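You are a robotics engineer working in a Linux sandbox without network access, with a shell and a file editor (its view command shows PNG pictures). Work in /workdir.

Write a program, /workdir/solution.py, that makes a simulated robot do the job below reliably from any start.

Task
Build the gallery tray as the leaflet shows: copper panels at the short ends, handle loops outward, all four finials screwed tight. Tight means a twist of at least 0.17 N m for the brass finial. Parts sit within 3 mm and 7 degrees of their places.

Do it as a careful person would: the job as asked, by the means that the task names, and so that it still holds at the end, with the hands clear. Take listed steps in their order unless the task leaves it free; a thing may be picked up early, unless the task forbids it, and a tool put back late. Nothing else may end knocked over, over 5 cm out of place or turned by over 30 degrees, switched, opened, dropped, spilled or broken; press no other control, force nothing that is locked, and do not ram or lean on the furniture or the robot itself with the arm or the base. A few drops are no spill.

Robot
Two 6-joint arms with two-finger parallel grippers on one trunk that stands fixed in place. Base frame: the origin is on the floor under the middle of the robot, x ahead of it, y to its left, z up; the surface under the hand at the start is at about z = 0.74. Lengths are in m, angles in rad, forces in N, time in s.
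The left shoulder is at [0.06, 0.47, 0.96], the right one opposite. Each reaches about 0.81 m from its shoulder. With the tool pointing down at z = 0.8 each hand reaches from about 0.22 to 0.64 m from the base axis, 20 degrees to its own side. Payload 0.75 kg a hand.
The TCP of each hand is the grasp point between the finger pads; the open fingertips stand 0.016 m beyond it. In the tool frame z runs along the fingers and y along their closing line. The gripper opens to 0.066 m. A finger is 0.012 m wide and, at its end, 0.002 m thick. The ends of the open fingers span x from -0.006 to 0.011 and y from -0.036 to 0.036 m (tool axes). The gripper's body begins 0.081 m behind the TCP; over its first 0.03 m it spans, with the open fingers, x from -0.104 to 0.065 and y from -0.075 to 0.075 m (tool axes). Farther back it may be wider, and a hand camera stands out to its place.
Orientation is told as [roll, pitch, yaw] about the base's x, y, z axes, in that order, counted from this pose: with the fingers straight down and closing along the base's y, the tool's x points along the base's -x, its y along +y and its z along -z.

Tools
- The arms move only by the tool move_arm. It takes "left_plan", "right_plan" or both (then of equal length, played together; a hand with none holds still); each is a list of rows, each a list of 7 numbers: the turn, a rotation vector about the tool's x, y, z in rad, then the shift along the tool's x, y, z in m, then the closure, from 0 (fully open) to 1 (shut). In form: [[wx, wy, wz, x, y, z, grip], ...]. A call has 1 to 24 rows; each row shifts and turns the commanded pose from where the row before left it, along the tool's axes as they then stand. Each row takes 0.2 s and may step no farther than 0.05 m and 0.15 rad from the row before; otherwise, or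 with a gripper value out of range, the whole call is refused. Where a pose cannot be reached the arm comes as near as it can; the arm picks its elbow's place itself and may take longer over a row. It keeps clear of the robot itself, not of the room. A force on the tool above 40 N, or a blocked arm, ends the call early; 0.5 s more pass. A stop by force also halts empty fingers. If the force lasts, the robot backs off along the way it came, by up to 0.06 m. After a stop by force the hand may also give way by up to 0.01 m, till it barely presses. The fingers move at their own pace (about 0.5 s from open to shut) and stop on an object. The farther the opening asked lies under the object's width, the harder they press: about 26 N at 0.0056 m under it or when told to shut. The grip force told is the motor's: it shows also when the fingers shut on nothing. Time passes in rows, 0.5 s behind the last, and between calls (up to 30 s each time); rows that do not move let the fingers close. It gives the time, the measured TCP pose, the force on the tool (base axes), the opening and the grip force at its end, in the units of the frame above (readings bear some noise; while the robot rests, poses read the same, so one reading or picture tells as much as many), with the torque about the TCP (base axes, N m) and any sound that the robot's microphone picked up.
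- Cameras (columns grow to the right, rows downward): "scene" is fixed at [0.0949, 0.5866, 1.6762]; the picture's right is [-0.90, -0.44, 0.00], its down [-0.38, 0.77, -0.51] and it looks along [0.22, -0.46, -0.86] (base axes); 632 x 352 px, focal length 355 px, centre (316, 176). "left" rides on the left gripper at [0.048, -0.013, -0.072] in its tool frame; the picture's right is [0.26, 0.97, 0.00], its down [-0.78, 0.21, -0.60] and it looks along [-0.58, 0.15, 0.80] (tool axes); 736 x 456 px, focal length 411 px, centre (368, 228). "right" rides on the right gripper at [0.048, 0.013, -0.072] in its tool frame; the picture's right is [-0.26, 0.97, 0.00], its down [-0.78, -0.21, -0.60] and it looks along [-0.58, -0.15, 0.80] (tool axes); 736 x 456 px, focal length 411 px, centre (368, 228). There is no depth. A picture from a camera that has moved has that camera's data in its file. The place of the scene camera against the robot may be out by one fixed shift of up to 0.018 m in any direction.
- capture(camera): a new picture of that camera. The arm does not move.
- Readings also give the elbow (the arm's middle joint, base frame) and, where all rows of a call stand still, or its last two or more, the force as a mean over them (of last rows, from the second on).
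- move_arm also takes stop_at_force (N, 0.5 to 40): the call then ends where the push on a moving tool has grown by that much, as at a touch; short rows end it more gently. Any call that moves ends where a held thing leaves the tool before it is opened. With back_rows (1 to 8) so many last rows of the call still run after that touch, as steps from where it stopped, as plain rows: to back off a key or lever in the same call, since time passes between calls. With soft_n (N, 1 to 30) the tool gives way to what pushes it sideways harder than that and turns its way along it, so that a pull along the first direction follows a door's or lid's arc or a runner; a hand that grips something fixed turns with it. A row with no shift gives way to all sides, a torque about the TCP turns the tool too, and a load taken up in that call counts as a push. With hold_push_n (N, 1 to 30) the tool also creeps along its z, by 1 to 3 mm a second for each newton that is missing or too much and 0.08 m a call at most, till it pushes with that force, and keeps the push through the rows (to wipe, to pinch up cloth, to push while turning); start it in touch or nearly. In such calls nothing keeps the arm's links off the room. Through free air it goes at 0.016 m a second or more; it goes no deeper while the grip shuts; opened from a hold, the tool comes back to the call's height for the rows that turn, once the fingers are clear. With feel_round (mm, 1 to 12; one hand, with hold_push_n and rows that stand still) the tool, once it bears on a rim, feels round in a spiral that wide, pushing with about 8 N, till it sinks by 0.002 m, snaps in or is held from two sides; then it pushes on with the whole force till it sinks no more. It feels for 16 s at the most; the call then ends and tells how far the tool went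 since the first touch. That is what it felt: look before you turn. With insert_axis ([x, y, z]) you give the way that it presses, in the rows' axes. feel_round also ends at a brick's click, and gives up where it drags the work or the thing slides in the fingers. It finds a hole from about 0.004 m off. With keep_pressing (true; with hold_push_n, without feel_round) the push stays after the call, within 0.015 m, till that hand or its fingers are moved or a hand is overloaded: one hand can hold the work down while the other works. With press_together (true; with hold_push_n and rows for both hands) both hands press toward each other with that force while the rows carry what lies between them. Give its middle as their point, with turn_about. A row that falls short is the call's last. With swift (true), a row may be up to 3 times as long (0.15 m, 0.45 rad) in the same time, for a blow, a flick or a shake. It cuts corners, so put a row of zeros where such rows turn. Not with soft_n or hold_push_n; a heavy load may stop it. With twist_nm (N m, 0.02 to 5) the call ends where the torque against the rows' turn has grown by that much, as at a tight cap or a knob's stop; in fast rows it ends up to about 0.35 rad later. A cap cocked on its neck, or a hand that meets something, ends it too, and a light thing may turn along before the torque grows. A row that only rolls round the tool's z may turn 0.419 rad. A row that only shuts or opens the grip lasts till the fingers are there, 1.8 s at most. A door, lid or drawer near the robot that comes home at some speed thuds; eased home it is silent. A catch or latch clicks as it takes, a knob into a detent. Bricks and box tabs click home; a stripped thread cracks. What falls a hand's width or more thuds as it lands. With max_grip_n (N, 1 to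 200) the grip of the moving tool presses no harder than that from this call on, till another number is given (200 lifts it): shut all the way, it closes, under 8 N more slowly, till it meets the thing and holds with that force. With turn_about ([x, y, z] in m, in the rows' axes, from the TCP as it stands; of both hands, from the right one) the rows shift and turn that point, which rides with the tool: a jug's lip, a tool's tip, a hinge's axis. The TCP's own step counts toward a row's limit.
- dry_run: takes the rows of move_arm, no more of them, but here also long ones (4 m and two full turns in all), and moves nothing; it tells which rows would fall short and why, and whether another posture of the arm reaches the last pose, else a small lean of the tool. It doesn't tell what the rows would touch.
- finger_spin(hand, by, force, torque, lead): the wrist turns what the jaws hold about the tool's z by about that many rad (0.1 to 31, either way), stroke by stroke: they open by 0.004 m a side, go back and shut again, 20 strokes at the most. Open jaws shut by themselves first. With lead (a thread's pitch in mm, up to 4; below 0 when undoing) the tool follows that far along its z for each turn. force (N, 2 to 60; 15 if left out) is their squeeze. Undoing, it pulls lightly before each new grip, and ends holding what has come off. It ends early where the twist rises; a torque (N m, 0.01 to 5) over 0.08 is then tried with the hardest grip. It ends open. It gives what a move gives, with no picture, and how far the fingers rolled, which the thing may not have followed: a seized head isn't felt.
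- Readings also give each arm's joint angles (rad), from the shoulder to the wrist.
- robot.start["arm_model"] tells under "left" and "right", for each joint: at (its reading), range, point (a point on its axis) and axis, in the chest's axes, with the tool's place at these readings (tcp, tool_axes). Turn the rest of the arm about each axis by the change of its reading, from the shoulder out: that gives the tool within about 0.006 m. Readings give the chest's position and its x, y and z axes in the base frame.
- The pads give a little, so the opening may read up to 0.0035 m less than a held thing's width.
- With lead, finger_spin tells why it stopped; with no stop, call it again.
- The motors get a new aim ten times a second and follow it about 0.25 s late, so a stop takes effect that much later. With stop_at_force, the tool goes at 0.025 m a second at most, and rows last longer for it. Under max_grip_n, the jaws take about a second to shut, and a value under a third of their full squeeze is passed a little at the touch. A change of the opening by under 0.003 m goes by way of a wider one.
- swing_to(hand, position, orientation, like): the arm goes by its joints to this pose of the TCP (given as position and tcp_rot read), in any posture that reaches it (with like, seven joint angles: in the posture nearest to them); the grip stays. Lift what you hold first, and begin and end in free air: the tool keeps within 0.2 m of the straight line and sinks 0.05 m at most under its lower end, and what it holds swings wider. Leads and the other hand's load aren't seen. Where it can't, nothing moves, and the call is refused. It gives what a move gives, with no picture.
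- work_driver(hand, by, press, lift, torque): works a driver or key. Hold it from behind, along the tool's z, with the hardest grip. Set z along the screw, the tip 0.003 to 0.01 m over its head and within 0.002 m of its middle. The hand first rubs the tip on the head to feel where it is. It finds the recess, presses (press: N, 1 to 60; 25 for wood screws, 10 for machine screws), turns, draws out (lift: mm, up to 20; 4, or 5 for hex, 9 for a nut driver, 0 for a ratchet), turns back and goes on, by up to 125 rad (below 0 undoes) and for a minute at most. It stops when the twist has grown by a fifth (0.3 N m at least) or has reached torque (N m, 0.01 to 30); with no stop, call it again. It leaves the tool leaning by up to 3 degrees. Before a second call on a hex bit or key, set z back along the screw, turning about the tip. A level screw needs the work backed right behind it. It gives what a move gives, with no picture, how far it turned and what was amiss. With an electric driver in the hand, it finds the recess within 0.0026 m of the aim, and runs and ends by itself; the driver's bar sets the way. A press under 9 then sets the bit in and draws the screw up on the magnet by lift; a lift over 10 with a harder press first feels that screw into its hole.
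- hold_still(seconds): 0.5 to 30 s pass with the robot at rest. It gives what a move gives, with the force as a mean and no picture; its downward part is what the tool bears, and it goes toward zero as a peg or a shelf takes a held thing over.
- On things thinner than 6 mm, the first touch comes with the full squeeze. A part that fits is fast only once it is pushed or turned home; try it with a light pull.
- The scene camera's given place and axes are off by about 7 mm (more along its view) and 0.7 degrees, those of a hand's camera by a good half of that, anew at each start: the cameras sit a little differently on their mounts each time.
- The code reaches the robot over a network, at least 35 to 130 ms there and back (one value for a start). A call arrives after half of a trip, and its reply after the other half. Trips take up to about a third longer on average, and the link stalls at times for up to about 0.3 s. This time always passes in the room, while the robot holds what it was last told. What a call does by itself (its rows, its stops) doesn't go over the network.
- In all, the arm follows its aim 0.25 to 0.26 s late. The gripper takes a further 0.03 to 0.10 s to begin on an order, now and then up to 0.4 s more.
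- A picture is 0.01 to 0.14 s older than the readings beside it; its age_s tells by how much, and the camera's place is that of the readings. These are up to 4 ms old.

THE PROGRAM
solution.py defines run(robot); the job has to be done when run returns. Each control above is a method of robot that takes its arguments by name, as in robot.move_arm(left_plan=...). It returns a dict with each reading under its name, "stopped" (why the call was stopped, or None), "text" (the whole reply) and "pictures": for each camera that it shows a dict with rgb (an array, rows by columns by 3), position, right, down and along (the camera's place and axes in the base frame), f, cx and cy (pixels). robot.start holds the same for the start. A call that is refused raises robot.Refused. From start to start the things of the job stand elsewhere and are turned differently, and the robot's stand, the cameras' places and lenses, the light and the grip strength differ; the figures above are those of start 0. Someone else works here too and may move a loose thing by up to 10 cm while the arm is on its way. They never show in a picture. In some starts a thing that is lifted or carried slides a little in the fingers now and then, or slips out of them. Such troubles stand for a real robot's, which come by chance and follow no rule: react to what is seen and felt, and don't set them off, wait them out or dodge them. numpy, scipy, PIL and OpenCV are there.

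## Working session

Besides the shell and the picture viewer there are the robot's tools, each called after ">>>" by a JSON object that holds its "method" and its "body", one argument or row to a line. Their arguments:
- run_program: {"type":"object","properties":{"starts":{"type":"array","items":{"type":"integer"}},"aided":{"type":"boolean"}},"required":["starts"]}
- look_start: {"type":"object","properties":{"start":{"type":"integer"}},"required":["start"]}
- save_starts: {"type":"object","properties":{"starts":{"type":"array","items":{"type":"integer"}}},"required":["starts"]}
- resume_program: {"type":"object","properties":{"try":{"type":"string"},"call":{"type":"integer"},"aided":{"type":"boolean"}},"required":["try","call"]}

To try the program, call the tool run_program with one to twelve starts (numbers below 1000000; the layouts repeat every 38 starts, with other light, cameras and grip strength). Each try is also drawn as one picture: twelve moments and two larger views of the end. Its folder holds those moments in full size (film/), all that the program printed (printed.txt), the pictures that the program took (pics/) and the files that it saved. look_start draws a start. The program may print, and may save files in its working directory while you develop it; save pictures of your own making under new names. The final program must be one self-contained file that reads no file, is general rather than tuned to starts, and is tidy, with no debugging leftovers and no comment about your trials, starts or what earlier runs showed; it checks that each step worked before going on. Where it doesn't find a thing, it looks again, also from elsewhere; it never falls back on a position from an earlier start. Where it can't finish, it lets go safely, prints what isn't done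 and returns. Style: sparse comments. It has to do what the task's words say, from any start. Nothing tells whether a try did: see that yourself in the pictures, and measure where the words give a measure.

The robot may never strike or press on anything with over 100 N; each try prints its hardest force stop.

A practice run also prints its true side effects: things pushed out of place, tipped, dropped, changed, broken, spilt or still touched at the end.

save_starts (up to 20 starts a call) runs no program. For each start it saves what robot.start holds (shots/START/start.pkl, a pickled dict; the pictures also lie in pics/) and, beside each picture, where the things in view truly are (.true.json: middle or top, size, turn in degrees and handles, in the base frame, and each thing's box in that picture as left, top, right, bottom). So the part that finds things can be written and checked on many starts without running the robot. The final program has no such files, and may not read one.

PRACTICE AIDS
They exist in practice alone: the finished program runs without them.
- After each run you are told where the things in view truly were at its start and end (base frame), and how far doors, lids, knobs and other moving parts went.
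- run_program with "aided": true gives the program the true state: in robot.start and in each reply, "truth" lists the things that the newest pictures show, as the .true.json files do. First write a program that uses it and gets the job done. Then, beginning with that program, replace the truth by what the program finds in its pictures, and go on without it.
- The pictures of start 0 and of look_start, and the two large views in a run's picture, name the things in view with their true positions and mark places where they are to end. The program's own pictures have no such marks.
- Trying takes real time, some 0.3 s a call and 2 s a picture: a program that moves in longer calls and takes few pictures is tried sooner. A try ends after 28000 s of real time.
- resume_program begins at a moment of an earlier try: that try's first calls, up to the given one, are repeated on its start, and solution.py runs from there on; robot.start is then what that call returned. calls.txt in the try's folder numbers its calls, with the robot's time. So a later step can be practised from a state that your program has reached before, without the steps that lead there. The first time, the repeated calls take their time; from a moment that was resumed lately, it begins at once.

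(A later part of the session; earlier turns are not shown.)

```bash
cd /workdir && cat src/30_vision.py src/40_calib.py
```

```text
# ---------------------------------------------------------------- pictures

RANDOM = np.random.default_rng(0)


def camera_pose(data):
    U, _, V = np.linalg.svd(np.c_[data["right"], data["down"], data["along"]])
    return pose(U @ V, data["position"])


def in_boxes(points, boxes):
    """The points in the frame of each box, and the boxes' half sizes."""
    poses, halves = (np.array(column) for column in zip(*boxes))
    return (points - poses[:, None, :3, 3]) @ poses[:, :3, :3], halves[:, None]


class View:
    """What an arm's camera has before it at the joint readings q."""

    def __init__(self, arm, q):
        self.arm, self.q, self.gap = arm, q, arm.gap
        self.f, self.centre, self.size = arm.lens
        self.place()

    def place(self):
        self.tcp = self.arm.true_pose(self.q)
        self.camera = self.tcp @ self.arm.eye
        self.to_camera = inv(self.camera)

    def project(self, P):
        return P[..., :2] / np.maximum(P[..., 2:], 0.005) * self.f + self.centre

    def pixels(self, points):
        return self.project(apply(self.to_camera, points))

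    def at(self, image, uv):
        u, v = (np.clip(uv[..., i] + 0.5, 0, self.size[i] - 1).astype(int) for i in (0, 1))
        return image[v, u]

    def rays(self, uv):
        return np.c_[(uv - self.centre) / self.f, np.ones(len(uv))] @ self.camera[:3, :3].T

    @cached_property
    def clear(self):
        """Where the fingers leave the view free."""
        mask = np.pad(np.ones(self.size[::-1] - 2, np.uint8), 1)
        for side, piece in itertools.product((1, -1), FINGER):
            uv = self.pixels(apply(self.tcp, (piece + Y * self.gap / 2) * [1, side, 1]))
            cv2.fillConvexPoly(mask, cv2.convexHull(uv.astype(np.int32)), 0)
        return cv2.erode(mask, np.ones((7, 7), np.uint8)) > 0

    def shows(self, points):
        return self.at(self.clear, self.pixels(points))

    def hidden(self, points, boxes):
        if not boxes:
            return np.zeros(len(points), bool)
        local, half = in_boxes(np.vstack([points, self.camera[:3, 3]]), boxes)
        ray = local[:, -1:] - local[:, :-1] + 1e-9
        ray /= norm(ray, axis=2, keepdims=True)
        middle, span = -local[:, :-1] / ray, (half - 0.0003) / np.abs(ray)
        enter, leave = (middle - span).max(2), (middle + span).min(2)
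        return ((enter > 0) & (enter < leave)).any(0)


class Picture(View):
    def __init__(self, data, arm):
        super().__init__(arm, arm.q)
        self.rgb = np.asarray(data["rgb"])

    @property
    @lru_cache(2)
    def soft(self):
        return cv2.GaussianBlur(self.rgb.astype(np.float32), (0, 0), 0.7)

    @property
    @lru_cache(4)
    def colours(self):
        light = np.log(self.soft + 6)
        red, blue = (light[..., i] - light[..., 1] for i in (0, 2))
        grey = (np.abs(red) < 0.13) & (np.abs(blue + 0.06) < 0.19)
        glare = self.soft[..., :2].min(2) > 235
        copper = (blue < -0.25) & (red + 0.3 * blue > 0.12)
        return {"steel": grey & (self.soft[..., 1] > 45),
                "paper": grey & (self.soft[..., 1] > 120),
                "wood": (red > 0.06) & (red + 1.2 * blue > 0) & (blue > -0.3),
                "brass": (blue < -0.4) & (red > -0.2) & ~copper | glare,
                "copper": copper,
                "white": cv2.erode(self.rgb.min(2), np.ones((5, 5), np.uint8)) > 150}

    @property
    @lru_cache(1)
    def thin_edges(self):
        """Strength and doubled direction of each colour step, as a complex number."""
        gx, gy = (cv2.Sobel(self.soft, -1, i, 1 - i) for i in (1, 0))
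        doubled = ((gx + 1j * gy) ** 2).sum(2)
        thin = cv2.Canny(gx.astype(np.int16), gy.astype(np.int16), 14, 24, L2gradient=True) > 0
        return (doubled / (np.abs(doubled) + 50 ** 2) * (thin & self.clear)).astype(np.complex64)

    @lru_cache(4)
    def field(self, blur):
        both = cv2.GaussianBlur(np.dstack([self.thin_edges.real, self.thin_edges.imag]), (0, 0), blur) * blur * 2.5
        return both / np.maximum(1, np.hypot(both[..., :1], both[..., 1:])) ** 0.7

    def from_above(self, image, frame, half, cell):
        """The image laid on the frame's xy plane; rows run along y and columns along x."""
        K = np.array([[self.f, 0, self.centre[0]], [0, self.f, self.centre[1]], [0, 0, 1]])
        cells = np.array([[cell, 0, -half[0]], [0, cell, -half[1]], [0, 0, 1]])
        H = K @ (self.to_camera @ frame)[:3, [0, 1, 3]] @ cells
        w, h = (int(round(2 * v / cell)) + 1 for v in half)
        out = cv2.warpPerspective(image, H, (w, h), flags=cv2.INTER_LINEAR | cv2.WARP_INVERSE_MAP)
        out[H[2, 0] * np.arange(w) + H[2, 1] * np.arange(h)[:, None] + H[2, 2] < 0.02] = 0
        return out


# ---------------------------------------------------------------- fitting shapes to pictures

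def facing(pic, T, edges, boxes=()):
    """The edge samples that the camera could see on a shape at T, with rods moved out to their outlines."""
    view = apply(inv(T), pic.camera[:3, 3]) - edges[:, :3]
    aside = np.cross(edges[:, 3:6], view)
    edges = np.c_[edges[:, :3] + aside / norm(aside, axis=1)[:, None] * edges[:, 12:13], edges[:, 3:]]
    edges = edges[np.maximum(*[(edges[:, i:i + 3] * view).sum(1) for i in (6, 9)]) > 0.12 * norm(view, axis=1)]
    return edges[~pic.hidden(apply(T, edges[:, :3]), boxes)]


def nearest_edge(pic, uv, normal, radius, lines):
    """Signed pixels from each sample to the nearest bright line or colour step across it."""
    offsets = np.arange(-radius - 3, radius + 4)
    across = uv[:, None] + normal[:, None] * offsets[:, None]
    along = (normal[:, ::-1] * [1, -1])[:, None]
    P = sum(cv2.remap(pic.soft, (across + k * along).astype(np.float32), None, cv2.INTER_LINEAR,
                      borderMode=cv2.BORDER_REPLICATE) for k in (-1, 0, 1)) / 3
    grey, lines = P.min(2), lines[:, None] > 0
    s = np.where(lines, grey[:, 2:-2] - (grey[:, :-4] + grey[:, 4:]) / 2, norm(P[:, 3:-1] - P[:, 1:-3], axis=2))
    strong = np.where(lines, grey[:, 3:-3] - np.maximum(grey[:, :-6], grey[:, 6:]) > 12,
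                      s[:, 1:-1] > np.maximum(9, 0.25 * s.max(1, keepdims=True)))
    peak = strong & (s[:, 1:-1] >= s[:, :-2]) & (s[:, 1:-1] > s[:, 2:])
    d = offsets[3:-3] + (s[:, 2:] - s[:, :-2]) / 2 / np.maximum(2 * s[:, 1:-1] - s[:, 2:] - s[:, :-2], 1e-6)
    d = np.where(peak, d, 1e3)
    return d[np.arange(len(d)), np.abs(d).argmin(1)]


def edge_misses(pic, T, edges, radius, frame):
    """Pixel misses of the samples in view, and their rates under a twist of the shape about the frame."""
    C, F = pic.to_camera @ T, pic.to_camera @ frame
    edges = edges[pic.shows(apply(T, edges[:, :3]))]
    if not len(edges):
        return np.zeros(0), np.zeros((0, 6))
    P = apply(C, edges[:, :3])
    uv = pic.project(P)
    along = pic.project(P + 1e-4 * edges[:, 3:6] @ C[:3, :3].T) - uv
    normal = along[:, ::-1] * [1, -1] / (norm(along, axis=1)[:, None] + 1e-12)
    rate = np.c_[normal, -(normal * P[:, :2]).sum(1) / P[:, 2]] * pic.f / P[:, 2:] @ F[:3, :3]
    d = nearest_edge(pic, uv, normal, int(np.ceil(radius)), edges[:, 13])
    return d, np.c_[np.cross(apply(inv(F), P), rate), rate]


class Fit:
    """Least squares fit of edges from the pose T on; the spread bounds the twist about the frame."""

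    def __init__(self, pic, T, edges, frame, spread, radii=(3, 2, 1.5, 1.5), x=np.zeros(6)):
        rest = inv(frame) @ T
        for radius in radii:
            now = frame @ twist(x)
            d, J = edge_misses(pic, now @ rest, edges, radius, now)
            w = np.clip(1 - (d / radius) ** 2, 0, 1) ** 2
            self.information = J.T @ (J * w[:, None]) + np.diag(1 / spread ** 2)
            x = untwist(twist(x) @ twist(np.linalg.solve(self.information, J.T @ (w * d) - x / spread ** 2)))
        self.x, self.pose = x, frame @ twist(x) @ rest
        self.doubt = np.sqrt(np.diag(inv(self.information)))
        self.count = int((np.abs(d) < 0.8).sum())
        self.match = self.count / (len(d) + 3)
        self.surplus = self.count - len(d) / 3
        self.seen = len(d) / max(1, len(edges))


def edge_scores(pic, poses, edges, blur):
    """How well the picture's edges bear out each of many poses."""
    C = (pic.to_camera @ poses).astype(np.float32)
    edges = edges.astype(np.float32)
    turn = C[:, :3, :3].transpose(0, 2, 1)
    P, along = edges[:, :3] @ turn + C[:, None, :3, 3], edges[:, 3:6] @ turn
    eye = -(C[:, None, :3, 3] @ C[:, :3, :3])[:, 0]
    front = np.any([eye @ n.T > (n * edges[:, :3]).sum(1) for n in (edges[:, 6:9], edges[:, 9:12])], axis=0)
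    du, dv = (along[..., i] * P[..., 2] - P[..., i] * along[..., 2] for i in (0, 1))
    uv = pic.project(P)
    found = pic.at(pic.field(blur), uv)
    agree = (found[..., 0] * (dv * dv - du * du) - 2 * found[..., 1] * du * dv) / (du * du + dv * dv + 1e-12)
    return (np.where(pic.at(pic.clear, uv), agree, 0.25) * front).sum(1) / (front.sum(1) + 1)


def colour_scores(pic, poses, shape, marks):
    """The share of the marks in view that show the shape's colour, for each of many poses."""
    C = (pic.to_camera @ poses).astype(np.float32)
    uv = pic.project(marks.astype(np.float32) @ C[:, :3, :3].transpose(0, 2, 1) + C[:, None, :3, 3])
    clear = pic.at(pic.clear, uv)
    return (pic.at(pic.colours[shape.colour], uv) & clear).sum(1) / (clear.sum(1) + 0.7)


def search(pic, T, edges, frame, spread, blurs=(3, 3, 1.5, 1.5), count=300):
    """The twist about the frame that lays the edges best, by a narrowing random search."""
    edges, best = edges[RANDOM.permutation(len(edges))[:160]], np.zeros((1, 6))
    for i, blur in enumerate(blurs):
        x = np.vstack([best, best[np.arange(count) % len(best)] + RANDOM.normal(size=(count, 6)) * spread * 0.42 ** i])
        twists = np.tile(np.eye(4), (len(x), 1, 1))
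        twists[:, :3, :3], twists[:, :3, 3] = Rotation.from_rotvec(x[:, :3]).as_matrix(), x[:, 3:]
        scores = edge_scores(pic, frame @ twists @ (inv(frame) @ T), edges, blur) - 0.004 * ((x / spread) ** 2).sum(1)
        best = x[np.argsort(-scores)[:5]]
    return best[0]


def refit(pic, T, edges, frame, spread):
    """A fit from T itself, unless a search round it finds a clearly better one."""
    edges = edges[pic.shows(apply(T, edges[:, :3]))]
    near = Fit(pic, T, edges, frame, spread)
    if len(edges) < 15:
        return near
    far = Fit(pic, T, edges, frame, spread, x=search(pic, T, edges, frame, spread))
    return far if far.count > 1.08 * near.count + 2 else near


def level_frame(shape, T):
    """An upright frame in the middle of a part, with x along its length."""
    axis = T[:3, np.argmax(shape.half * norm(T[:2, :3], axis=0))]
    return flat(*apply(T, shape.middle), np.arctan2(axis[1], axis[0]))


def locate(pic, shape, T, boxes, play=0.004, lengthwise=1):
    """Fits a resting part near T; None where the picture shows too little of it."""
    frame, boxes = level_frame(shape, T), list(boxes)
    turn = 1e-5 if shape is FINIAL and T[2, 2] > 0.9 else min(0.4, play / shape.half.max())
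    spread = np.array([1e-5, 1e-5, turn, play * lengthwise, play, 1e-6])
    edges = facing(pic, T, shape.edges, boxes + shape.solid(T))
    if len(edges) < 15:
        return None
    starts = T, frame @ twist(search(pic, T, edges, frame, spread)) @ inv(frame) @ T
    spread[5] = 0.0005
    near, far = (Fit(pic, S, facing(pic, S, shape.edges, boxes + shape.solid(S)), level_frame(shape, S), spread)
                 for S in starts)
    fit = far if far.count > 1.04 * near.count + 2 else near
    marks = shape.marks_at(T)
    marks = marks[~pic.hidden(apply(fit.pose, marks), boxes)]
    fit.colour = colour_scores(pic, fit.pose[None], shape, marks)[0]
    return fit if fit.count > 20 else None


def colour_guesses(pic, shape, rest, count=12000):
    """Random poses of a resting part that put one of its marks on a pixel of its colour."""
    mask = cv2.morphologyEx((pic.colours[shape.colour] & pic.clear).astype(np.uint8), cv2.MORPH_OPEN, np.ones((2, 2)))
    _, labels, stats, _ = cv2.connectedComponentsWithStats(mask)
    v, u = np.nonzero(mask)
    area, rays = stats[labels[v, u], 4], pic.rays(np.c_[u, v])
    depth = (rest[2, 3] - pic.camera[2, 3]) / np.minimum(rays[:, 2], -1e-3)
    weight = (area > 12) * (area * (depth / pic.f) ** 2 < 8 * shape.half.max() ** 2) * (depth < 0.5) / np.sqrt(area)
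    if not weight.any():
        return np.zeros((0, 4, 4))
    rays = rays[RANDOM.choice(len(rays), count, p=weight / weight.sum())]
    poses = np.tile(np.eye(4), (count, 1, 1))
    poses[:, :3, :3] = Rotation.from_rotvec(RANDOM.uniform(0, 2 * PI, (count, 1)) * Z).as_matrix()
    poses = poses @ rest
    marks = (poses[:, :3, :3] @ RANDOM.choice(shape.marks_at(rest), count)[..., None])[..., 0] + poses[:, :3, 3]
    poses[:, :3, 3] += pic.camera[:3, 3] + rays * (marks[:, 2:] - pic.camera[2, 3]) / rays[:, 2:] - marks
    return poses


def detect(pic, shape, rest, boxes, allowed):
    """All parts of a shape that rest, as in the pose rest, where allowed(middles) lets them."""
    poses = colour_guesses(pic, shape, rest, 4000 if shape.half.max() < 0.03 else 30000)
    poses = poses[allowed(poses[:, :3] @ np.r_[shape.middle, 1])]
    scores = colour_scores(pic, poses, shape, shape.marks_at(rest))
    order = np.argsort(-scores)[:min(1500, (scores > 0.6).sum())]
    scores = scores[order] + edge_scores(pic, poses[order], RANDOM.permutation(shape.sharp_edges)[:120], 3)
    poses, found = poses[order][np.argsort(-scores)][:(scores > 0.9).sum()], []
    for _ in range(12):
        if not len(poses):
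            break
        fit = locate(pic, shape, poses[0], boxes, 0.003, 1 + shape.half.max() / 0.04)
        middles = poses[:, :3] @ np.r_[shape.middle, 1]
        keep = norm(middles - middles[0], axis=1) > 0.008
        if fit and fit.match > 0.5 and fit.colour > 0.6 and not any(overlap(shape, fit.pose, other.pose) for other in found):
            found.append(fit)
            keep &= (np.abs(apply(inv(fit.pose), middles) - shape.middle) > 1.5 * shape.half + 0.008).any(1)
        poses = poses[keep]
    return found


def overlap(shape, A, B):
    return (np.abs(apply(inv(A) @ B, shape.middle) - shape.middle) < 1.2 * shape.half + 0.008).all()


def without_mean(image, weight):
    blurred, share = (cv2.GaussianBlur(v, (0, 0), 12) for v in (image * weight, weight))
    return (image - blurred / (share + 1e-3)) * weight


@cache
def flower_pattern():
    """The openings in a panel's face, in cells of 0.4 mm."""
    x, z = np.meshgrid(np.arange(-165, 166) * 0.4, np.arange(-70, 71) * 0.4)
    w = x % 25 - 12.5 + 1j * z
    w = np.abs(w) * np.exp(1j * (np.angle(w) % (PI / 4) - PI / 8))
    petals = ((np.hypot((w.real - 7.9) / 3.9, w.imag / 2.1) < 1) & (np.abs(x) < 50)).astype(np.float32)
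    return without_mean(cv2.GaussianBlur(petals, (0, 0), 1), np.ones_like(petals))


def match_flowers(pic, T, turn):
    """Slides and turns a panel in its own plane till its flowers match: the score, the pose, and a point in view."""
    side = np.sign(apply(inv(T), pic.camera[:3, 3])[1])
    face, half, cell = T @ pose(rot_x(-PI / 2), (0, 0.0015 * side, 0.0195)), np.array([0.066, 0.028]), 0.0004
    light = pic.from_above(np.log(pic.soft + 15), face, half, cell)
    clear = cv2.erode(pic.from_above(pic.clear.astype(np.float32), face, half, cell), np.ones((5, 5))) > 0.99
    if clear[35:105].sum() < 500:
        return 0, T, T[:3, 3]
    change = norm(light - np.median(light[35:105][clear[35:105]], 0), axis=2)
    seen = without_mean(change / (change + 0.25), clear.astype(np.float32))
    pivot, pattern, found = np.array([np.median(np.nonzero(clear)[1]), 70]), flower_pattern(), []
    about = face @ shift(*pivot * cell - half)
    for a in np.arange(-turn, turn + 0.001, 0.015):
        turned = cv2.warpAffine(pattern, cv2.getRotationMatrix2D(pivot, -a / DEG, 1), pattern.shape[::-1])
        _, score, _, where = cv2.minMaxLoc(cv2.matchTemplate(np.pad(seen, 28), turned, cv2.TM_CCORR))
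        found.append((score * (1 - 0.5 * min(abs(a), 0.05)), flat(*np.subtract(where, 28) * cell, 0, a)))
    score, step = max(found, key=lambda f: f[0])
    return score / norm(seen) / norm(pattern * clear), about @ step @ inv(about) @ T, about[:3, 3]


# ---------------------------------------------------------------- self-calibration on the tray's inlay

def tray_guesses(pic, count=3):
    grey = pic.rgb.min(2)
    ground = cv2.morphologyEx(grey, cv2.MORPH_OPEN, np.ones((7, 7), np.uint8))
    paper = cv2.dilate(ground, np.ones((25, 25), np.uint8)) > 150
    metal = cv2.blur((pic.colours["brass"] | pic.colours["copper"]).astype(np.float32), (15, 15)) > 0.3
    lines = ((grey.astype(int) - ground > 35) & (ground < 90) & ~paper & ~metal).astype(np.float32)
    cell, half, middle = 0.002, np.array([0.3, 0.4]), np.array([0.43, 0])
    seen = pic.from_above(cv2.blur(lines, (3, 3)), shift(*middle, TABLE + FLOOR), half, cell)
    seen = cv2.GaussianBlur(seen, (0, 0), 2) - 0.5 * cv2.GaussianBlur(seen, (0, 0), 8)
    found = []
    for yaw in np.arange(0, PI, 6 * DEG):
        stamp = np.zeros((125, 125), np.float32)
        at = np.round(apply(flat(0, 0, 0, yaw), TRAY.inlay[:, :3])[:, :2] / cell).astype(int) + 62
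        stamp[at[:, 1], at[:, 0]] = 1 + (np.abs(TRAY.inlay[:, 3:5]).max(1) > 0.9999)
        _, score, _, where = cv2.minMaxLoc(cv2.filter2D(seen, -1, stamp, borderType=cv2.BORDER_CONSTANT))
        found.append((score, flat(*(middle - half + np.array(where) * cell), TABLE + FLOOR, yaw)))
    return [T for _, T in sorted(found, key=lambda f: -f[0])[:count]]


def find_inlay(pic, guess=None):
    """A fit of the bare tray that is free in all six ways, or None. The wrist may be far from its readings."""
    def starts():
        if guess is not None:
            yield guess, (3,)
            yield guess, (16, 10, 6, 4)
        other = copy(pic)
        for error in sorted(grid(*[range(-140, 141, 70)] * 2, [0]), key=norm):
            other.q = pic.q + np.r_[0, 0, 0, error]
            other.place()
            for T in tray_guesses(other):
                yield pic.camera @ other.to_camera @ T, (16, 12, 9, 6, 4)

    best, free = None, np.array([0.2] * 3 + [0.05] * 3)
    for tries, (T, radii) in enumerate(starts()):
        T = Fit(pic, T, TRAY.border, T, free, radii).pose
        fit = Fit(pic, T, TRAY.inlay, T, free)
        if fit.count > (best.count if best else 230) and fit.match > 0.6:
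            best = fit
        if best and best.match > 0.8 - 0.005 * tries:
            break
    return best


class Calibration:
    """Joint offsets, feet and camera mounts of both arms, from views of the tray."""

    SPREAD = np.array([0.03, 0.012, 0.025, 0.06, 0.05, 0.07] + [0.007, 0.007, 1e-5] + [0.004] * 3
                      + [0.0045] * 3 + [0.005] * 3)
    NOISE = np.diag([0.0007] * 3 + [0.0002] * 3) ** 2

    def __init__(self, arms):
        self.arms, self.views = arms, []
        self.x = np.zeros(36)
        self.cost = 0.0

    def tray(self, x=None, place=-1):
        px, py, yaw = (self.x if x is None else x)[36:].reshape(-1, 3)[place]
        return flat(px, py, TABLE + FLOOR, yaw)

    def solve(self, views, x):
        prior = 1 / np.r_[self.SPREAD, self.SPREAD, np.full(len(x) - 36, 100.0)] ** 2
        for _ in range(4):
            H, g, cost = np.diag(prior), -prior * x, prior @ x ** 2
            for arm, q, T, weight, place in views:
                own = np.arange(18) + 18 * self.arms.index(arm)

                def miss(y):
                    arm.calibrate(y[own])
                    return untwist(inv(arm.true_pose(q) @ arm.eye @ T) @ self.tray(y, place))

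                r, J = miss(x), np.zeros((6, len(x)))
                for i in [*own, *range(36 + 3 * place, 39 + 3 * place)]:
                    J[:, i] = (miss(x + 1e-5 * (np.arange(len(x)) == i)) - r) / 1e-5
                H += J.T @ weight @ J
                g -= J.T @ weight @ r
                cost += r @ weight @ r
            step = np.linalg.solve(H, g)
            x, cost = x + step, cost - step @ g
            if np.abs(step).max() < 0.002:
                break
        return x, cost

    def add(self, pic):
        found = find_inlay(pic, self.tray() if self.views else None)
        if found is None:
            return False
        half_turn = flat(0, 0, 0, PI * (found.pose[1, 0] < 0))
        seen, count = found.pose @ half_turn, len(self.views)
        turn = np.kron(np.eye(2), half_turn[:3, :3])
        weight = inv(0.1 * turn @ inv(found.information) @ turn + self.NOISE)
        options = [self.x] * bool(self.views) + [np.r_[self.x, seen[:2, 3], yaw_of(seen)]]
        for x in options:  # the second option: the tray has been moved
            views = self.views + [(pic.arm, pic.q, pic.to_camera @ seen, weight, (len(x) - 39) // 3)]
            x, cost = self.solve(views, x)
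            if cost < self.cost + 50:
                self.views, self.x, self.cost = views, x, cost
                break
        for i, arm in enumerate(self.arms):
            arm.calibrate(self.x[18 * i:18 * i + 18])
        return len(self.views) > count


def view_pose(arm, target, distance, yaw, tilt, roll=0, row=170):
    """A tool pose whose camera sees the target between the open fingers, at that picture row."""
    T = tool((0, 0, 0), yaw, tilt, roll)
    ray = np.array([0, (row - 228) / 411, 1])
    T[:3, 3] = target - apply(T @ arm.eye, distance * ray / norm(ray))
    return T


def calibration_poses(arm, centre):
    """Views of the tray over a wide range of the wrist's joints."""
    heading = np.arctan2(*(centre - arm.shoulder)[1::-1])
    options = []
    for yaw, tilt, roll, distance in itertools.product(range(-160, 161, 20), range(-35, 36, 10), range(-30, 31, 15),
                                                       (0.23, 0.28)):
        T = view_pose(arm, centre, distance, heading + yaw * DEG, tilt * DEG, roll * DEG)
        if T[2, 3] > TABLE + 0.125 and T[0, 3] < centre[0] + 0.06 and arm.reaches(T, 0.01):
            options.append((arm.motors(T), tilt, T))
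    wanted = [(0, 0.8, 0), (0.4, 1.5, 0.6), (-0.4, 1.0, 1.3), (0.3, 1.1, 2.2), (-0.3, 1.6, 0.3), (0.4, 0.9, -0.5),
              (-0.3, 1.4, -1.3), (0, 1.0, -2.2)]
    return [min(options, key=lambda o: norm((o[0][3:] - w) * [1, 1, 1.5]) + 0.012 * max(0, -o[1]))[2] for w in wanted]
```

```bash
cd /workdir && cat src/45_scene.py
```

```text
# ---------------------------------------------------------------- what stands where

def slot(x, y, z, yaw=0):
    return flat(x * MM, y * MM, z * MM, yaw * DEG)


# The places in the tray's frame, in the leaflet's order.
SLOTS = {POST: [slot(x, y, 0) for x, y in STUDS],
         BRASS: [slot(x, y, 0) for x in (-62.5, 62.5) for y in (-62.5, 62.5)],
         COPPER: [slot(x, 0, 0, 90) for x in (-125, 125)],
         RAIL: [slot(0, y, 40) for y in (-62.5, 62.5)],
         HANDLE: [slot(125 * s, 0, 40, -90 * s) for s in (1, -1)],
         FINIAL: [slot(x, y, 53) for x, y in STUDS if x]}
PANELS = BRASS, COPPER
IN_RACK = shift(z=TABLE + 0.012)
LYING = pose(rot_x(PI / 2), (0, 0, 0.0015))
RESTS = {POST: [shift(), pose(rot_y(PI / 2), (0, 0, 0.01))], BRASS: [LYING], COPPER: [LYING], RAIL: [shift()],
         HANDLE: [shift()], FINIAL: [shift(), pose(rot_y(PI / 2), (0, 0, 0.012))]}
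PLATFORM = [box(300, 700, 0, 836, -120), box(100, 100, 0, 870, 65, 470), box(100, 100, 0, 870, 65, -470)]


def leaflet_box(T, width=210):
    return T @ pose(rot_y(30 * DEG)) @ shift(0.1, 0, 0.1), np.array([100, width, 200]) * MM


def find_leaflet(pics, tray):
    """The middle of the leaflet's lower edge: behind it the pictures show paper, before it none."""
    cell, half, middle = 0.005, np.array([0.2, 0.55]), tray[:2, 3] + [0.3, 0]
    paper, seen = (sum(pic.from_above((pic.clear & (pic.colours["paper"] | all_)).astype(np.float32),
                                      shift(*middle, TABLE), half, cell) for pic in pics) for all_ in (False, True))
    share = (paper - 0.4 * seen) / (seen + 0.3)
    cells, found = grid(range(-260, 261, 5), range(-260, 261, 5), [0])[:, [1, 0, 2]], []
    for yaw in np.arange(-40, 41, 2) * DEG:
        x, y, _ = (cells @ rot_z(yaw)).T.reshape(3, 105, 105)
        stamp = (np.abs(x) < 0.025) * (np.abs(y) < 0.245) * np.where((x > 0) & (np.abs(y) < 0.21), 1.0, -1.0)
        _, score, _, where = cv2.minMaxLoc(cv2.filter2D(share, -1, stamp, borderType=cv2.BORDER_CONSTANT))
        found.append((score / np.abs(stamp).sum(), flat(*(middle - half + np.array(where) * cell), TABLE, yaw)))
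    score, T = max(found, key=lambda f: f[0])
    return T if score > 0.17 else None


def clearance(points, radii, boxes):
    """The smallest gap between some balls and some boxes, up to 3 cm."""
    if not boxes:
        return 0.03
    middle = (points.max(0) + points.min(0)) / 2
    local, half = in_boxes(middle[None], boxes)
    near = norm(np.maximum(np.abs(local) - half, 0), axis=2)[:, 0] < (norm(points - middle, axis=1) + radii).max() + 0.03
    if not near.any():
        return 0.03
    local, half = in_boxes(points, list(itertools.compress(boxes, near)))
    return min(0.03, (norm(np.maximum(np.abs(local) - half, 0), axis=2) - radii).min())


def support(pics, things):
    """How well all pictures agree that these things, each a shape and a pose, are there."""
    scores, weights = np.zeros(len(things)), np.full(len(things), 0.3)
    for pic, (i, (shape, T)) in itertools.product(pics, enumerate(things)):
        marks = shape.marks_at(T)
        seen = pic.shows(apply(T, marks)).mean() ** 2 * min(1, 0.3 / apart(pic.camera, T)) ** 2
        if seen > 0.1:
            colour = colour_scores(pic, T[None], shape, marks)[0]
            scores[i] += seen * colour * (colour + edge_scores(pic, T[None], shape.sharp_edges, 1.5)[0])
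            weights[i] += seen
    return scores / weights


class Part:
    def __init__(self, shape, T):
        self.shape, self.pose, self.slot, self.tight = shape, T, None, False

    @property
    def middle(self):
        return apply(self.pose, self.shape.middle)


class Scene:
    def __init__(self, tray):
        self.tray, self.parts, self.rack = tray, [], []
        self.footing, self.last_seen = apply(tray, TRAY.corners), tray[:3, 3]
        self.leaflet = leaflet_box(shift(tray[0, 3] + 0.18, 0, TABLE), 700)

    def boxes(self, *without):
        parts = [b for part in self.parts if part not in without for b in part.shape.solid(part.pose)]
        return [self.leaflet] + self.rack + parts + (TRAY not in without) * TRAY.solid(self.tray)

    def loose(self, shape):
        return [part for part in self.parts if part.shape is shape and part.slot is None]

    def missing(self, shape):
        return len(SLOTS[shape]) - sum(part.shape is shape for part in self.parts)

    def lose(self, part, point):
        self.parts.remove(part)
        self.last_seen = point

    def open_slots(self, shape):
        return [S for S in SLOTS[shape] if not any(part.slot is S for part in self.parts)]

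    def over_tray(self, points):
        return (np.abs(apply(inv(self.tray), points)[..., :2]) < TRAY.half[:2]).all(-1)

    def on_table(self, points):
        """Whether the points lie among the places where things have stood."""
        hull = cv2.convexHull((self.footing[:, :2] / MM).astype(np.float32))
        return all(cv2.pointPolygonTest(hull, (p[:2] / MM).tolist(), True) > -10 for p in points)

    def riders(self):
        return [part for part in self.parts if self.over_tray(part.middle)]

    def move_tray(self, T):
        for part in self.riders():
            part.pose = T @ inv(self.tray) @ part.pose
        self.tray = T

    def gather(self, pics, sightings):
        """Adds the missing parts from sightings (shape, fit), the best borne out first."""
        things = [(shape, fit.pose) for shape, fit in sightings]
        scores = support(pics, things) + [fit.match * fit.seen / 2 for _, fit in sightings]
        for score, (shape, T) in sorted(zip(scores, things), key=lambda rated: -rated[0]):
            inside = apply(T, np.vstack([shape.marks, shape.edges[::4, :3]]))
            if score > 0.7 and self.missing(shape) and clearance(inside, 0, self.boxes(TRAY)[len(self.rack) + 1:]) > 0.001:
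                self.parts.append(Part(shape, T))
                self.footing = np.vstack([self.footing, apply(T, shape.corners)])
                self.parts[-1].score = score  # DEV

    def sight(self, pic, shape, rest):
        def allowed(middles):
            return (self.over_tray(middles) == on_tray) & ~pic.hidden(middles, [self.leaflet])

        on_tray = abs(shape.heights(rest)[0] - TABLE - FLOOR - 0.001 * (shape is FINIAL)) < 0.0015
        return [(shape, fit) for fit in detect(pic, shape, rest, self.boxes(), allowed)]

    def find_rack(self):
        panels = [part.pose for part in self.parts if part.shape in PANELS]
        if panels:
            T = panels[0]
            x, y, _ = apply(inv(T), [P[:3, 3] for P in panels]).T / MM
            self.rack = [(T @ B, half) for B, half in [box(36, np.ptp(y) / 2 + 20, -12, 10, x.mean(), y.mean())]]
```

```bash
cd /workdir && cat src/50_plan.py
```

```text
# ---------------------------------------------------------------- planning

TRAVEL_HEIGHT = TABLE + 0.105
DETOUR = 3.0


@cache
def hand_balls(gap, side):
    """Balls that fill the hand, in the tool frame: centres and radii."""
    finger = [(x, 15.5, z, 12) for x in (-2, 12) for z in (-38, -52, -66)]
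    for u, v in itertools.product(np.linspace(0, 1, 10) ** 1.3, np.linspace(0, 1, 5)):
        tip, root = np.array([8 - 9.5 * v, 1, 15.7, 1.1]), np.array([8 - 33 * v, 11.5 + 3 * v, -29 - 11 * v, 9.5])
        finger.append(tip + u * (root - tip))
    body = [(x, y, -87, 16) for x in (-26, -10, 6) for y in np.linspace(-62, 62, 7)]
    body += [(x, 0, -118, 27) for x in (-95, -65, -35)] + [(0, 0, z, 45) for z in (-140, -190)]
    body += [(53, -15 * side, -80, 12), (40, -15 * side, -100, 12)]
    balls = np.vstack([(np.array(finger) + [0, gap / 2 / MM, 0, 0]) * [1, s, 1, 1] for s in (1, -1)] + [body]) * MM
    return balls[:, :3], balls[:, 3]


class Grip:
    """The ways to hold a shape across its y, with the fingertips at the height tip.

    On the way down to its seat it has to find a hole or groove at each of the heights entries; sway helps it to.
    """

    def __init__(self, width, spare, tip, offsets, tilts, entries, sway, yaws=(0,)):
        self.width, self.opening = width * MM, (width + 2 * spare) * MM
        self.entries, self.sway = np.array(entries) * MM, sway * MM
        self.balls = {side: [np.concatenate(column) for column in zip(hand_balls(self.opening, side),
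                                                                      hand_balls(self.width, side))] for side in (1, -1)}
        self.poses, self.tilts, self.costs = [], [], []
        for x, yaw, tilt in itertools.product(offsets, yaws, tilts):
            c, s = np.cos(tilt * DEG), abs(np.sin(tilt * DEG))
            self.poses.append(tool(np.array([x, 0, tip + 5.25 * s + 4 * c]) * MM, yaw, tilt * DEG)
                              @ shift(-0.00325 * min(1, 3 * s), 0, -0.0125))
            self.tilts.append(tilt)
            self.costs.append((tilt / 35) ** 2 + (x / 40) ** 2)


PANEL_GRIP = Grip(3, 9, 19, (-30, -15, 0, 15, 30), (-30, -20, -10, 0, 10, 20, 30, 38, 45), [40], 1.0)
GRIPS = {POST: Grip(20, 8, 20, [0], (-45, -30, -20, -10, 0, 10, 20, 30, 38, 45), [65, 38], 1.3),
         BRASS: PANEL_GRIP, COPPER: PANEL_GRIP,
         RAIL: Grip(22, 7, 1.5, range(-100, 101, 20), (-20, 0, 15, 30, 45), [25, 7.5], 1.3),
         HANDLE: Grip(24, 6, 4, (-15, 0, 15), (-20, -10, 0, 10, 20, 30, 40), [16, 9], 1.0, (0, PI)),
         FINIAL: Grip(23, 7, 3.5, [0], (-45, -30, -15, 0, 15, 30, 45, 55), [12], 1.0)}
TABLE_TOP = box(1000, 1000, 0, TABLE / MM - 3)


def hover(T, drop):
    """The pose over T at which a thing that hangs down by drop passes over everything."""
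    return shift(z=max(0.02, TRAVEL_HEIGHT + drop - T[2, 3])) @ T


def pose_cost(arm, T, balls, boxes):
    """How awkward a pose of the hand is; infinite if it is out of reach or too close to something."""
    if not arm.reaches(T):
        return np.inf
    (centres, radii), q = balls, arm.motors(T)
    room = clearance(apply(T, centres), radii, boxes)
    own = clearance(apply(forward(arm.shoulder, q), centres), radii, PLATFORM)
    if min(room, own, clearance(apply(T, centres), radii - 0.01, PLATFORM), clearance(apply(T, centres), radii, [TABLE_TOP])) < 0.002:
        return np.inf
    cramped = sum(max(0, 1 - gap / 0.01) ** 2 for gap in (room, own))
    strain = max(0, (arm.stretch(T) - 0.55) / 0.03) ** 2 + max(0, (q[1] - 1.14) / 0.04) ** 2
    return 3 * cramped + strain + 0.3 * q[3] ** 2 + (q[5] / 3) ** 4 + 0.05 / q[4] ** 2


def grip_costs(arms, shape, T, boxes, upright=False):
    """The cost of each arm, grip and like pose for a part at T."""
    grip = GRIPS[shape]
    costs = np.full((len(arms), len(grip.poses), len(shape.alike)), np.inf)
    low = shape.heights(T)[0]
    for (j, G), (k, S) in itertools.product(enumerate(grip.poses), enumerate(shape.alike)):
        H = T @ S @ G
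        if H[2, 2] < -0.55 and abs(H[2, 1]) < 0.3 and not (upright and grip.tilts[j]):
            for i, arm in enumerate(arms):
                if arm.reaches(hover(H, H[2, 3] - low)):
                    costs[i, j, k] = grip.costs[j] / 2 + pose_cost(arm, H, grip.balls[arm.side], boxes)
    return costs


class Move:
    """The best way to carry a part, given the costs of taking it and of setting it down at the pose to."""

    def __init__(self, arms, part, take, give, to, slot=None):
        total = take.min(2) + give.min(2)
        i, j = np.unravel_index(total.argmin(), total.shape)
        self.cost, self.arm, self.part, self.slot = total[i, j], arms[i], part, slot
        self.grasp, self.bound_for, self.slide = GRIPS[part.shape].poses[j], slot, None
        self.turn, self.to = part.shape.alike[take[i, j].argmin()], to @ part.shape.alike[give[i, j].argmin()]


def free_cost(arm, T, boxes):
    centres, radii = hand_balls(OPEN, arm.side)
    return pose_cost(arm, T, (centres, radii + 0.01), boxes) if arm.reaches(T, 0.005) else np.inf


def view_of(arms, point, boxes, distance=0.28, near=None, turns=(0, 30, -30, 60, -60, 90, -90)):
    """An arm and a pose, turned like near if given, from which its camera looks down on a point; or None."""
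    options = []
    for arm, turn, tilt, farther in itertools.product(arms, turns, range(-20, 41, 10), (0, 0.06)):
        heading = np.arctan2(*(point - arm.shoulder)[1::-1]) if near is None else yaw_of(near) + PI
        T = view_pose(arm, point, distance + farther, heading + turn * DEG, tilt * DEG, row=130)
        if T[2, 3] > TRAVEL_HEIGHT + 0.02:
            options.append((abs(tilt) / 10 + abs(turn) / 40 + 20 * farther + free_cost(arm, T, boxes), arm, T))
    cost, arm, T = min(options, key=lambda o: o[0], default=(np.inf, None, None))
    return (arm, T) if cost < np.inf else None
```

```bash
cd /workdir && cat src/60_job.py
```

```text
# ---------------------------------------------------------------- getting about and looking

def parked(arm):
    return tool((0.32, 0.48 * arm.side, 0.95))


class Workplace:
    def __init__(self, robot):
        self.robot = robot
        self.arms = [Arm(robot, "left"), Arm(robot, "right")]
        self.scene = None
        self.busy = None

    def rise(self, arm):
        """Straight up till the hand and its load are over everything, drawing in where the reach ends."""
        T = arm.true_pose(arm.goal)
        low = arm.part.shape.heights(T @ arm.hold)[0] if arm.part else T[2, 3] - 0.02
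        if low < TRAVEL_HEIGHT - 0.005:
            top = hover(T, T[2, 3] - low)
            while arm.stretch(top) > REACH:
                top = shift(*0.01 * (arm.shoulder - top[:3, 3])[:2]) @ top
            arm.follow(arm.line(blend(T, top, 0.4), 0.01) + arm.line(top, 0.02, blend(T, top, 0.4)))
        if not arm.in_step:
            arm.get_in_step()

    def travel(self, arm, T):
        if self.busy not in (None, arm):
            self.travel(self.busy, parked(self.busy))
        self.busy = arm
        self.rise(arm)
        A = arm.true_pose(arm.goal)
        centres, radii = hand_balls(OPEN, arm.side)
        if arm.part:
            load = apply(arm.hold, arm.part.shape.corners)
            centres, radii = np.vstack([centres, load]), np.r_[radii, np.zeros(len(load))]
        boxes = PLATFORM + (self.scene.boxes(arm.part) if self.scene else [])
        middle, ways = arm.true_pose((arm.motors(A) + arm.motors(T)) / 2), [arm.arc(A, T)]
        for inward, up in itertools.product((0, 0.15, 0.3), (0.03, 0.08)):
            via = shift(*inward * (arm.shoulder - middle[:3, 3])[:2], max(A[2, 3], T[2, 3]) - middle[2, 3] + up) @ middle
            if arm.reaches(via):
                ways.append(arm.arc(A, via) + arm.arc(via, T))
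        arm.follow(max(ways, key=lambda way: min(0.015, *[clearance(apply(P, centres), radii, boxes) for P in way])
                       - 1e-4 * len(way)))

    def look_at(self, point, arms=None, **options):
        view = view_of(arms or self.arms, np.array(point), self.scene.boxes(), **options)
        if view:
            arm, T = view
            self.rise(arm)
            arm.spread(0 if arm.part else OPEN)
            self.travel(arm, T)
            return arm.look()

    def calibrate(self):
        for arm in self.arms:
            arm.get_in_step(parked(arm))
        calibration, pics = Calibration(self.arms), []
        for arm in self.arms:
            for dx, dy in (0, 0), (0.04, -0.08), (0.04, 0.08), (-0.05, -0.08), (-0.05, 0.08), (0, -0.16), (0, 0.16):
                centre = calibration.tray()[:3, 3] if calibration.views else np.array([0.42, 0, TABLE])
                self.travel(arm, view_pose(arm, centre + [dx, dy, 0], 0.33, -arm.side * 70 * DEG, 20 * DEG, row=140))
                if calibration.add(arm.look()):
                    break
            else:
                raise Failed("the tray was not found")
            for T in calibration_poses(arm, calibration.tray()[:3, 3]):
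                self.travel(arm, T)
                pics.append(arm.look())
                calibration.add(pics[-1])
        log('calibrated', len(calibration.views), calibration.cost, calibration.x[36:] * 1e3, calibration.x[:6] * 1e3, calibration.x[18:24] * 1e3)
        for pic in pics:
            pic.place()
        self.scene = Scene(calibration.tray())
        self.calx = calibration.x  # DEV
        return pics

    def sweep(self, points):
        """Pictures that together show the table round all these points."""
        pics, square = [], grid((-55, 55), (-55, 55), [0])
        for point in points:
            if not any(norm(pic.camera[:3, 3] - point) < 0.36 and pic.shows(point + square).all()
                       for pic in pics):
                pic = self.look_at(point)
                if pic:
                    pics.append(pic)
                    yield pic

    def table_points(self):
        rows = [grid((-170, -50, 70, 190)[::1 - 2 * (i % 2)], [y], [10]) for i, y in enumerate(range(-480, 481, 120))]
        return np.vstack(rows) + self.scene.tray[:3, 3]

    def survey(self):
        pics = self.calibrate()
        scene = self.scene
        pics += filter(None, [self.look_at(scene.tray[:3, 3] + [0.22, y, 0], self.arms[1:], distance=0.4) for y in (0.1, -0.1)])
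        leaflet = find_leaflet(pics, scene.tray)
        if leaflet is not None:
            scene.leaflet = leaflet_box(leaflet)
        close = list(self.sweep(p for p in self.table_points() if not scene.over_tray(p)))
        scene.gather(pics + close, [s for pic in close for shape in SLOTS
                                    for s in scene.sight(pic, shape, IN_RACK if shape in PANELS else shift(z=TABLE))])
        scene.find_rack()
        log('leaflet', None if leaflet is None else (leaflet[:2, 3] * 1e3, yaw_of(leaflet) / DEG), len(close), {s.name: scene.missing(s) for s in SLOTS})
        pickle.dump(dict(tray=scene.tray, leaflet=scene.leaflet, rack=scene.rack, x=self.calx, parts=[(p.shape.name, p.pose, p.score) for p in scene.parts]), open('scene.pkl', 'wb'))  # DEV
```

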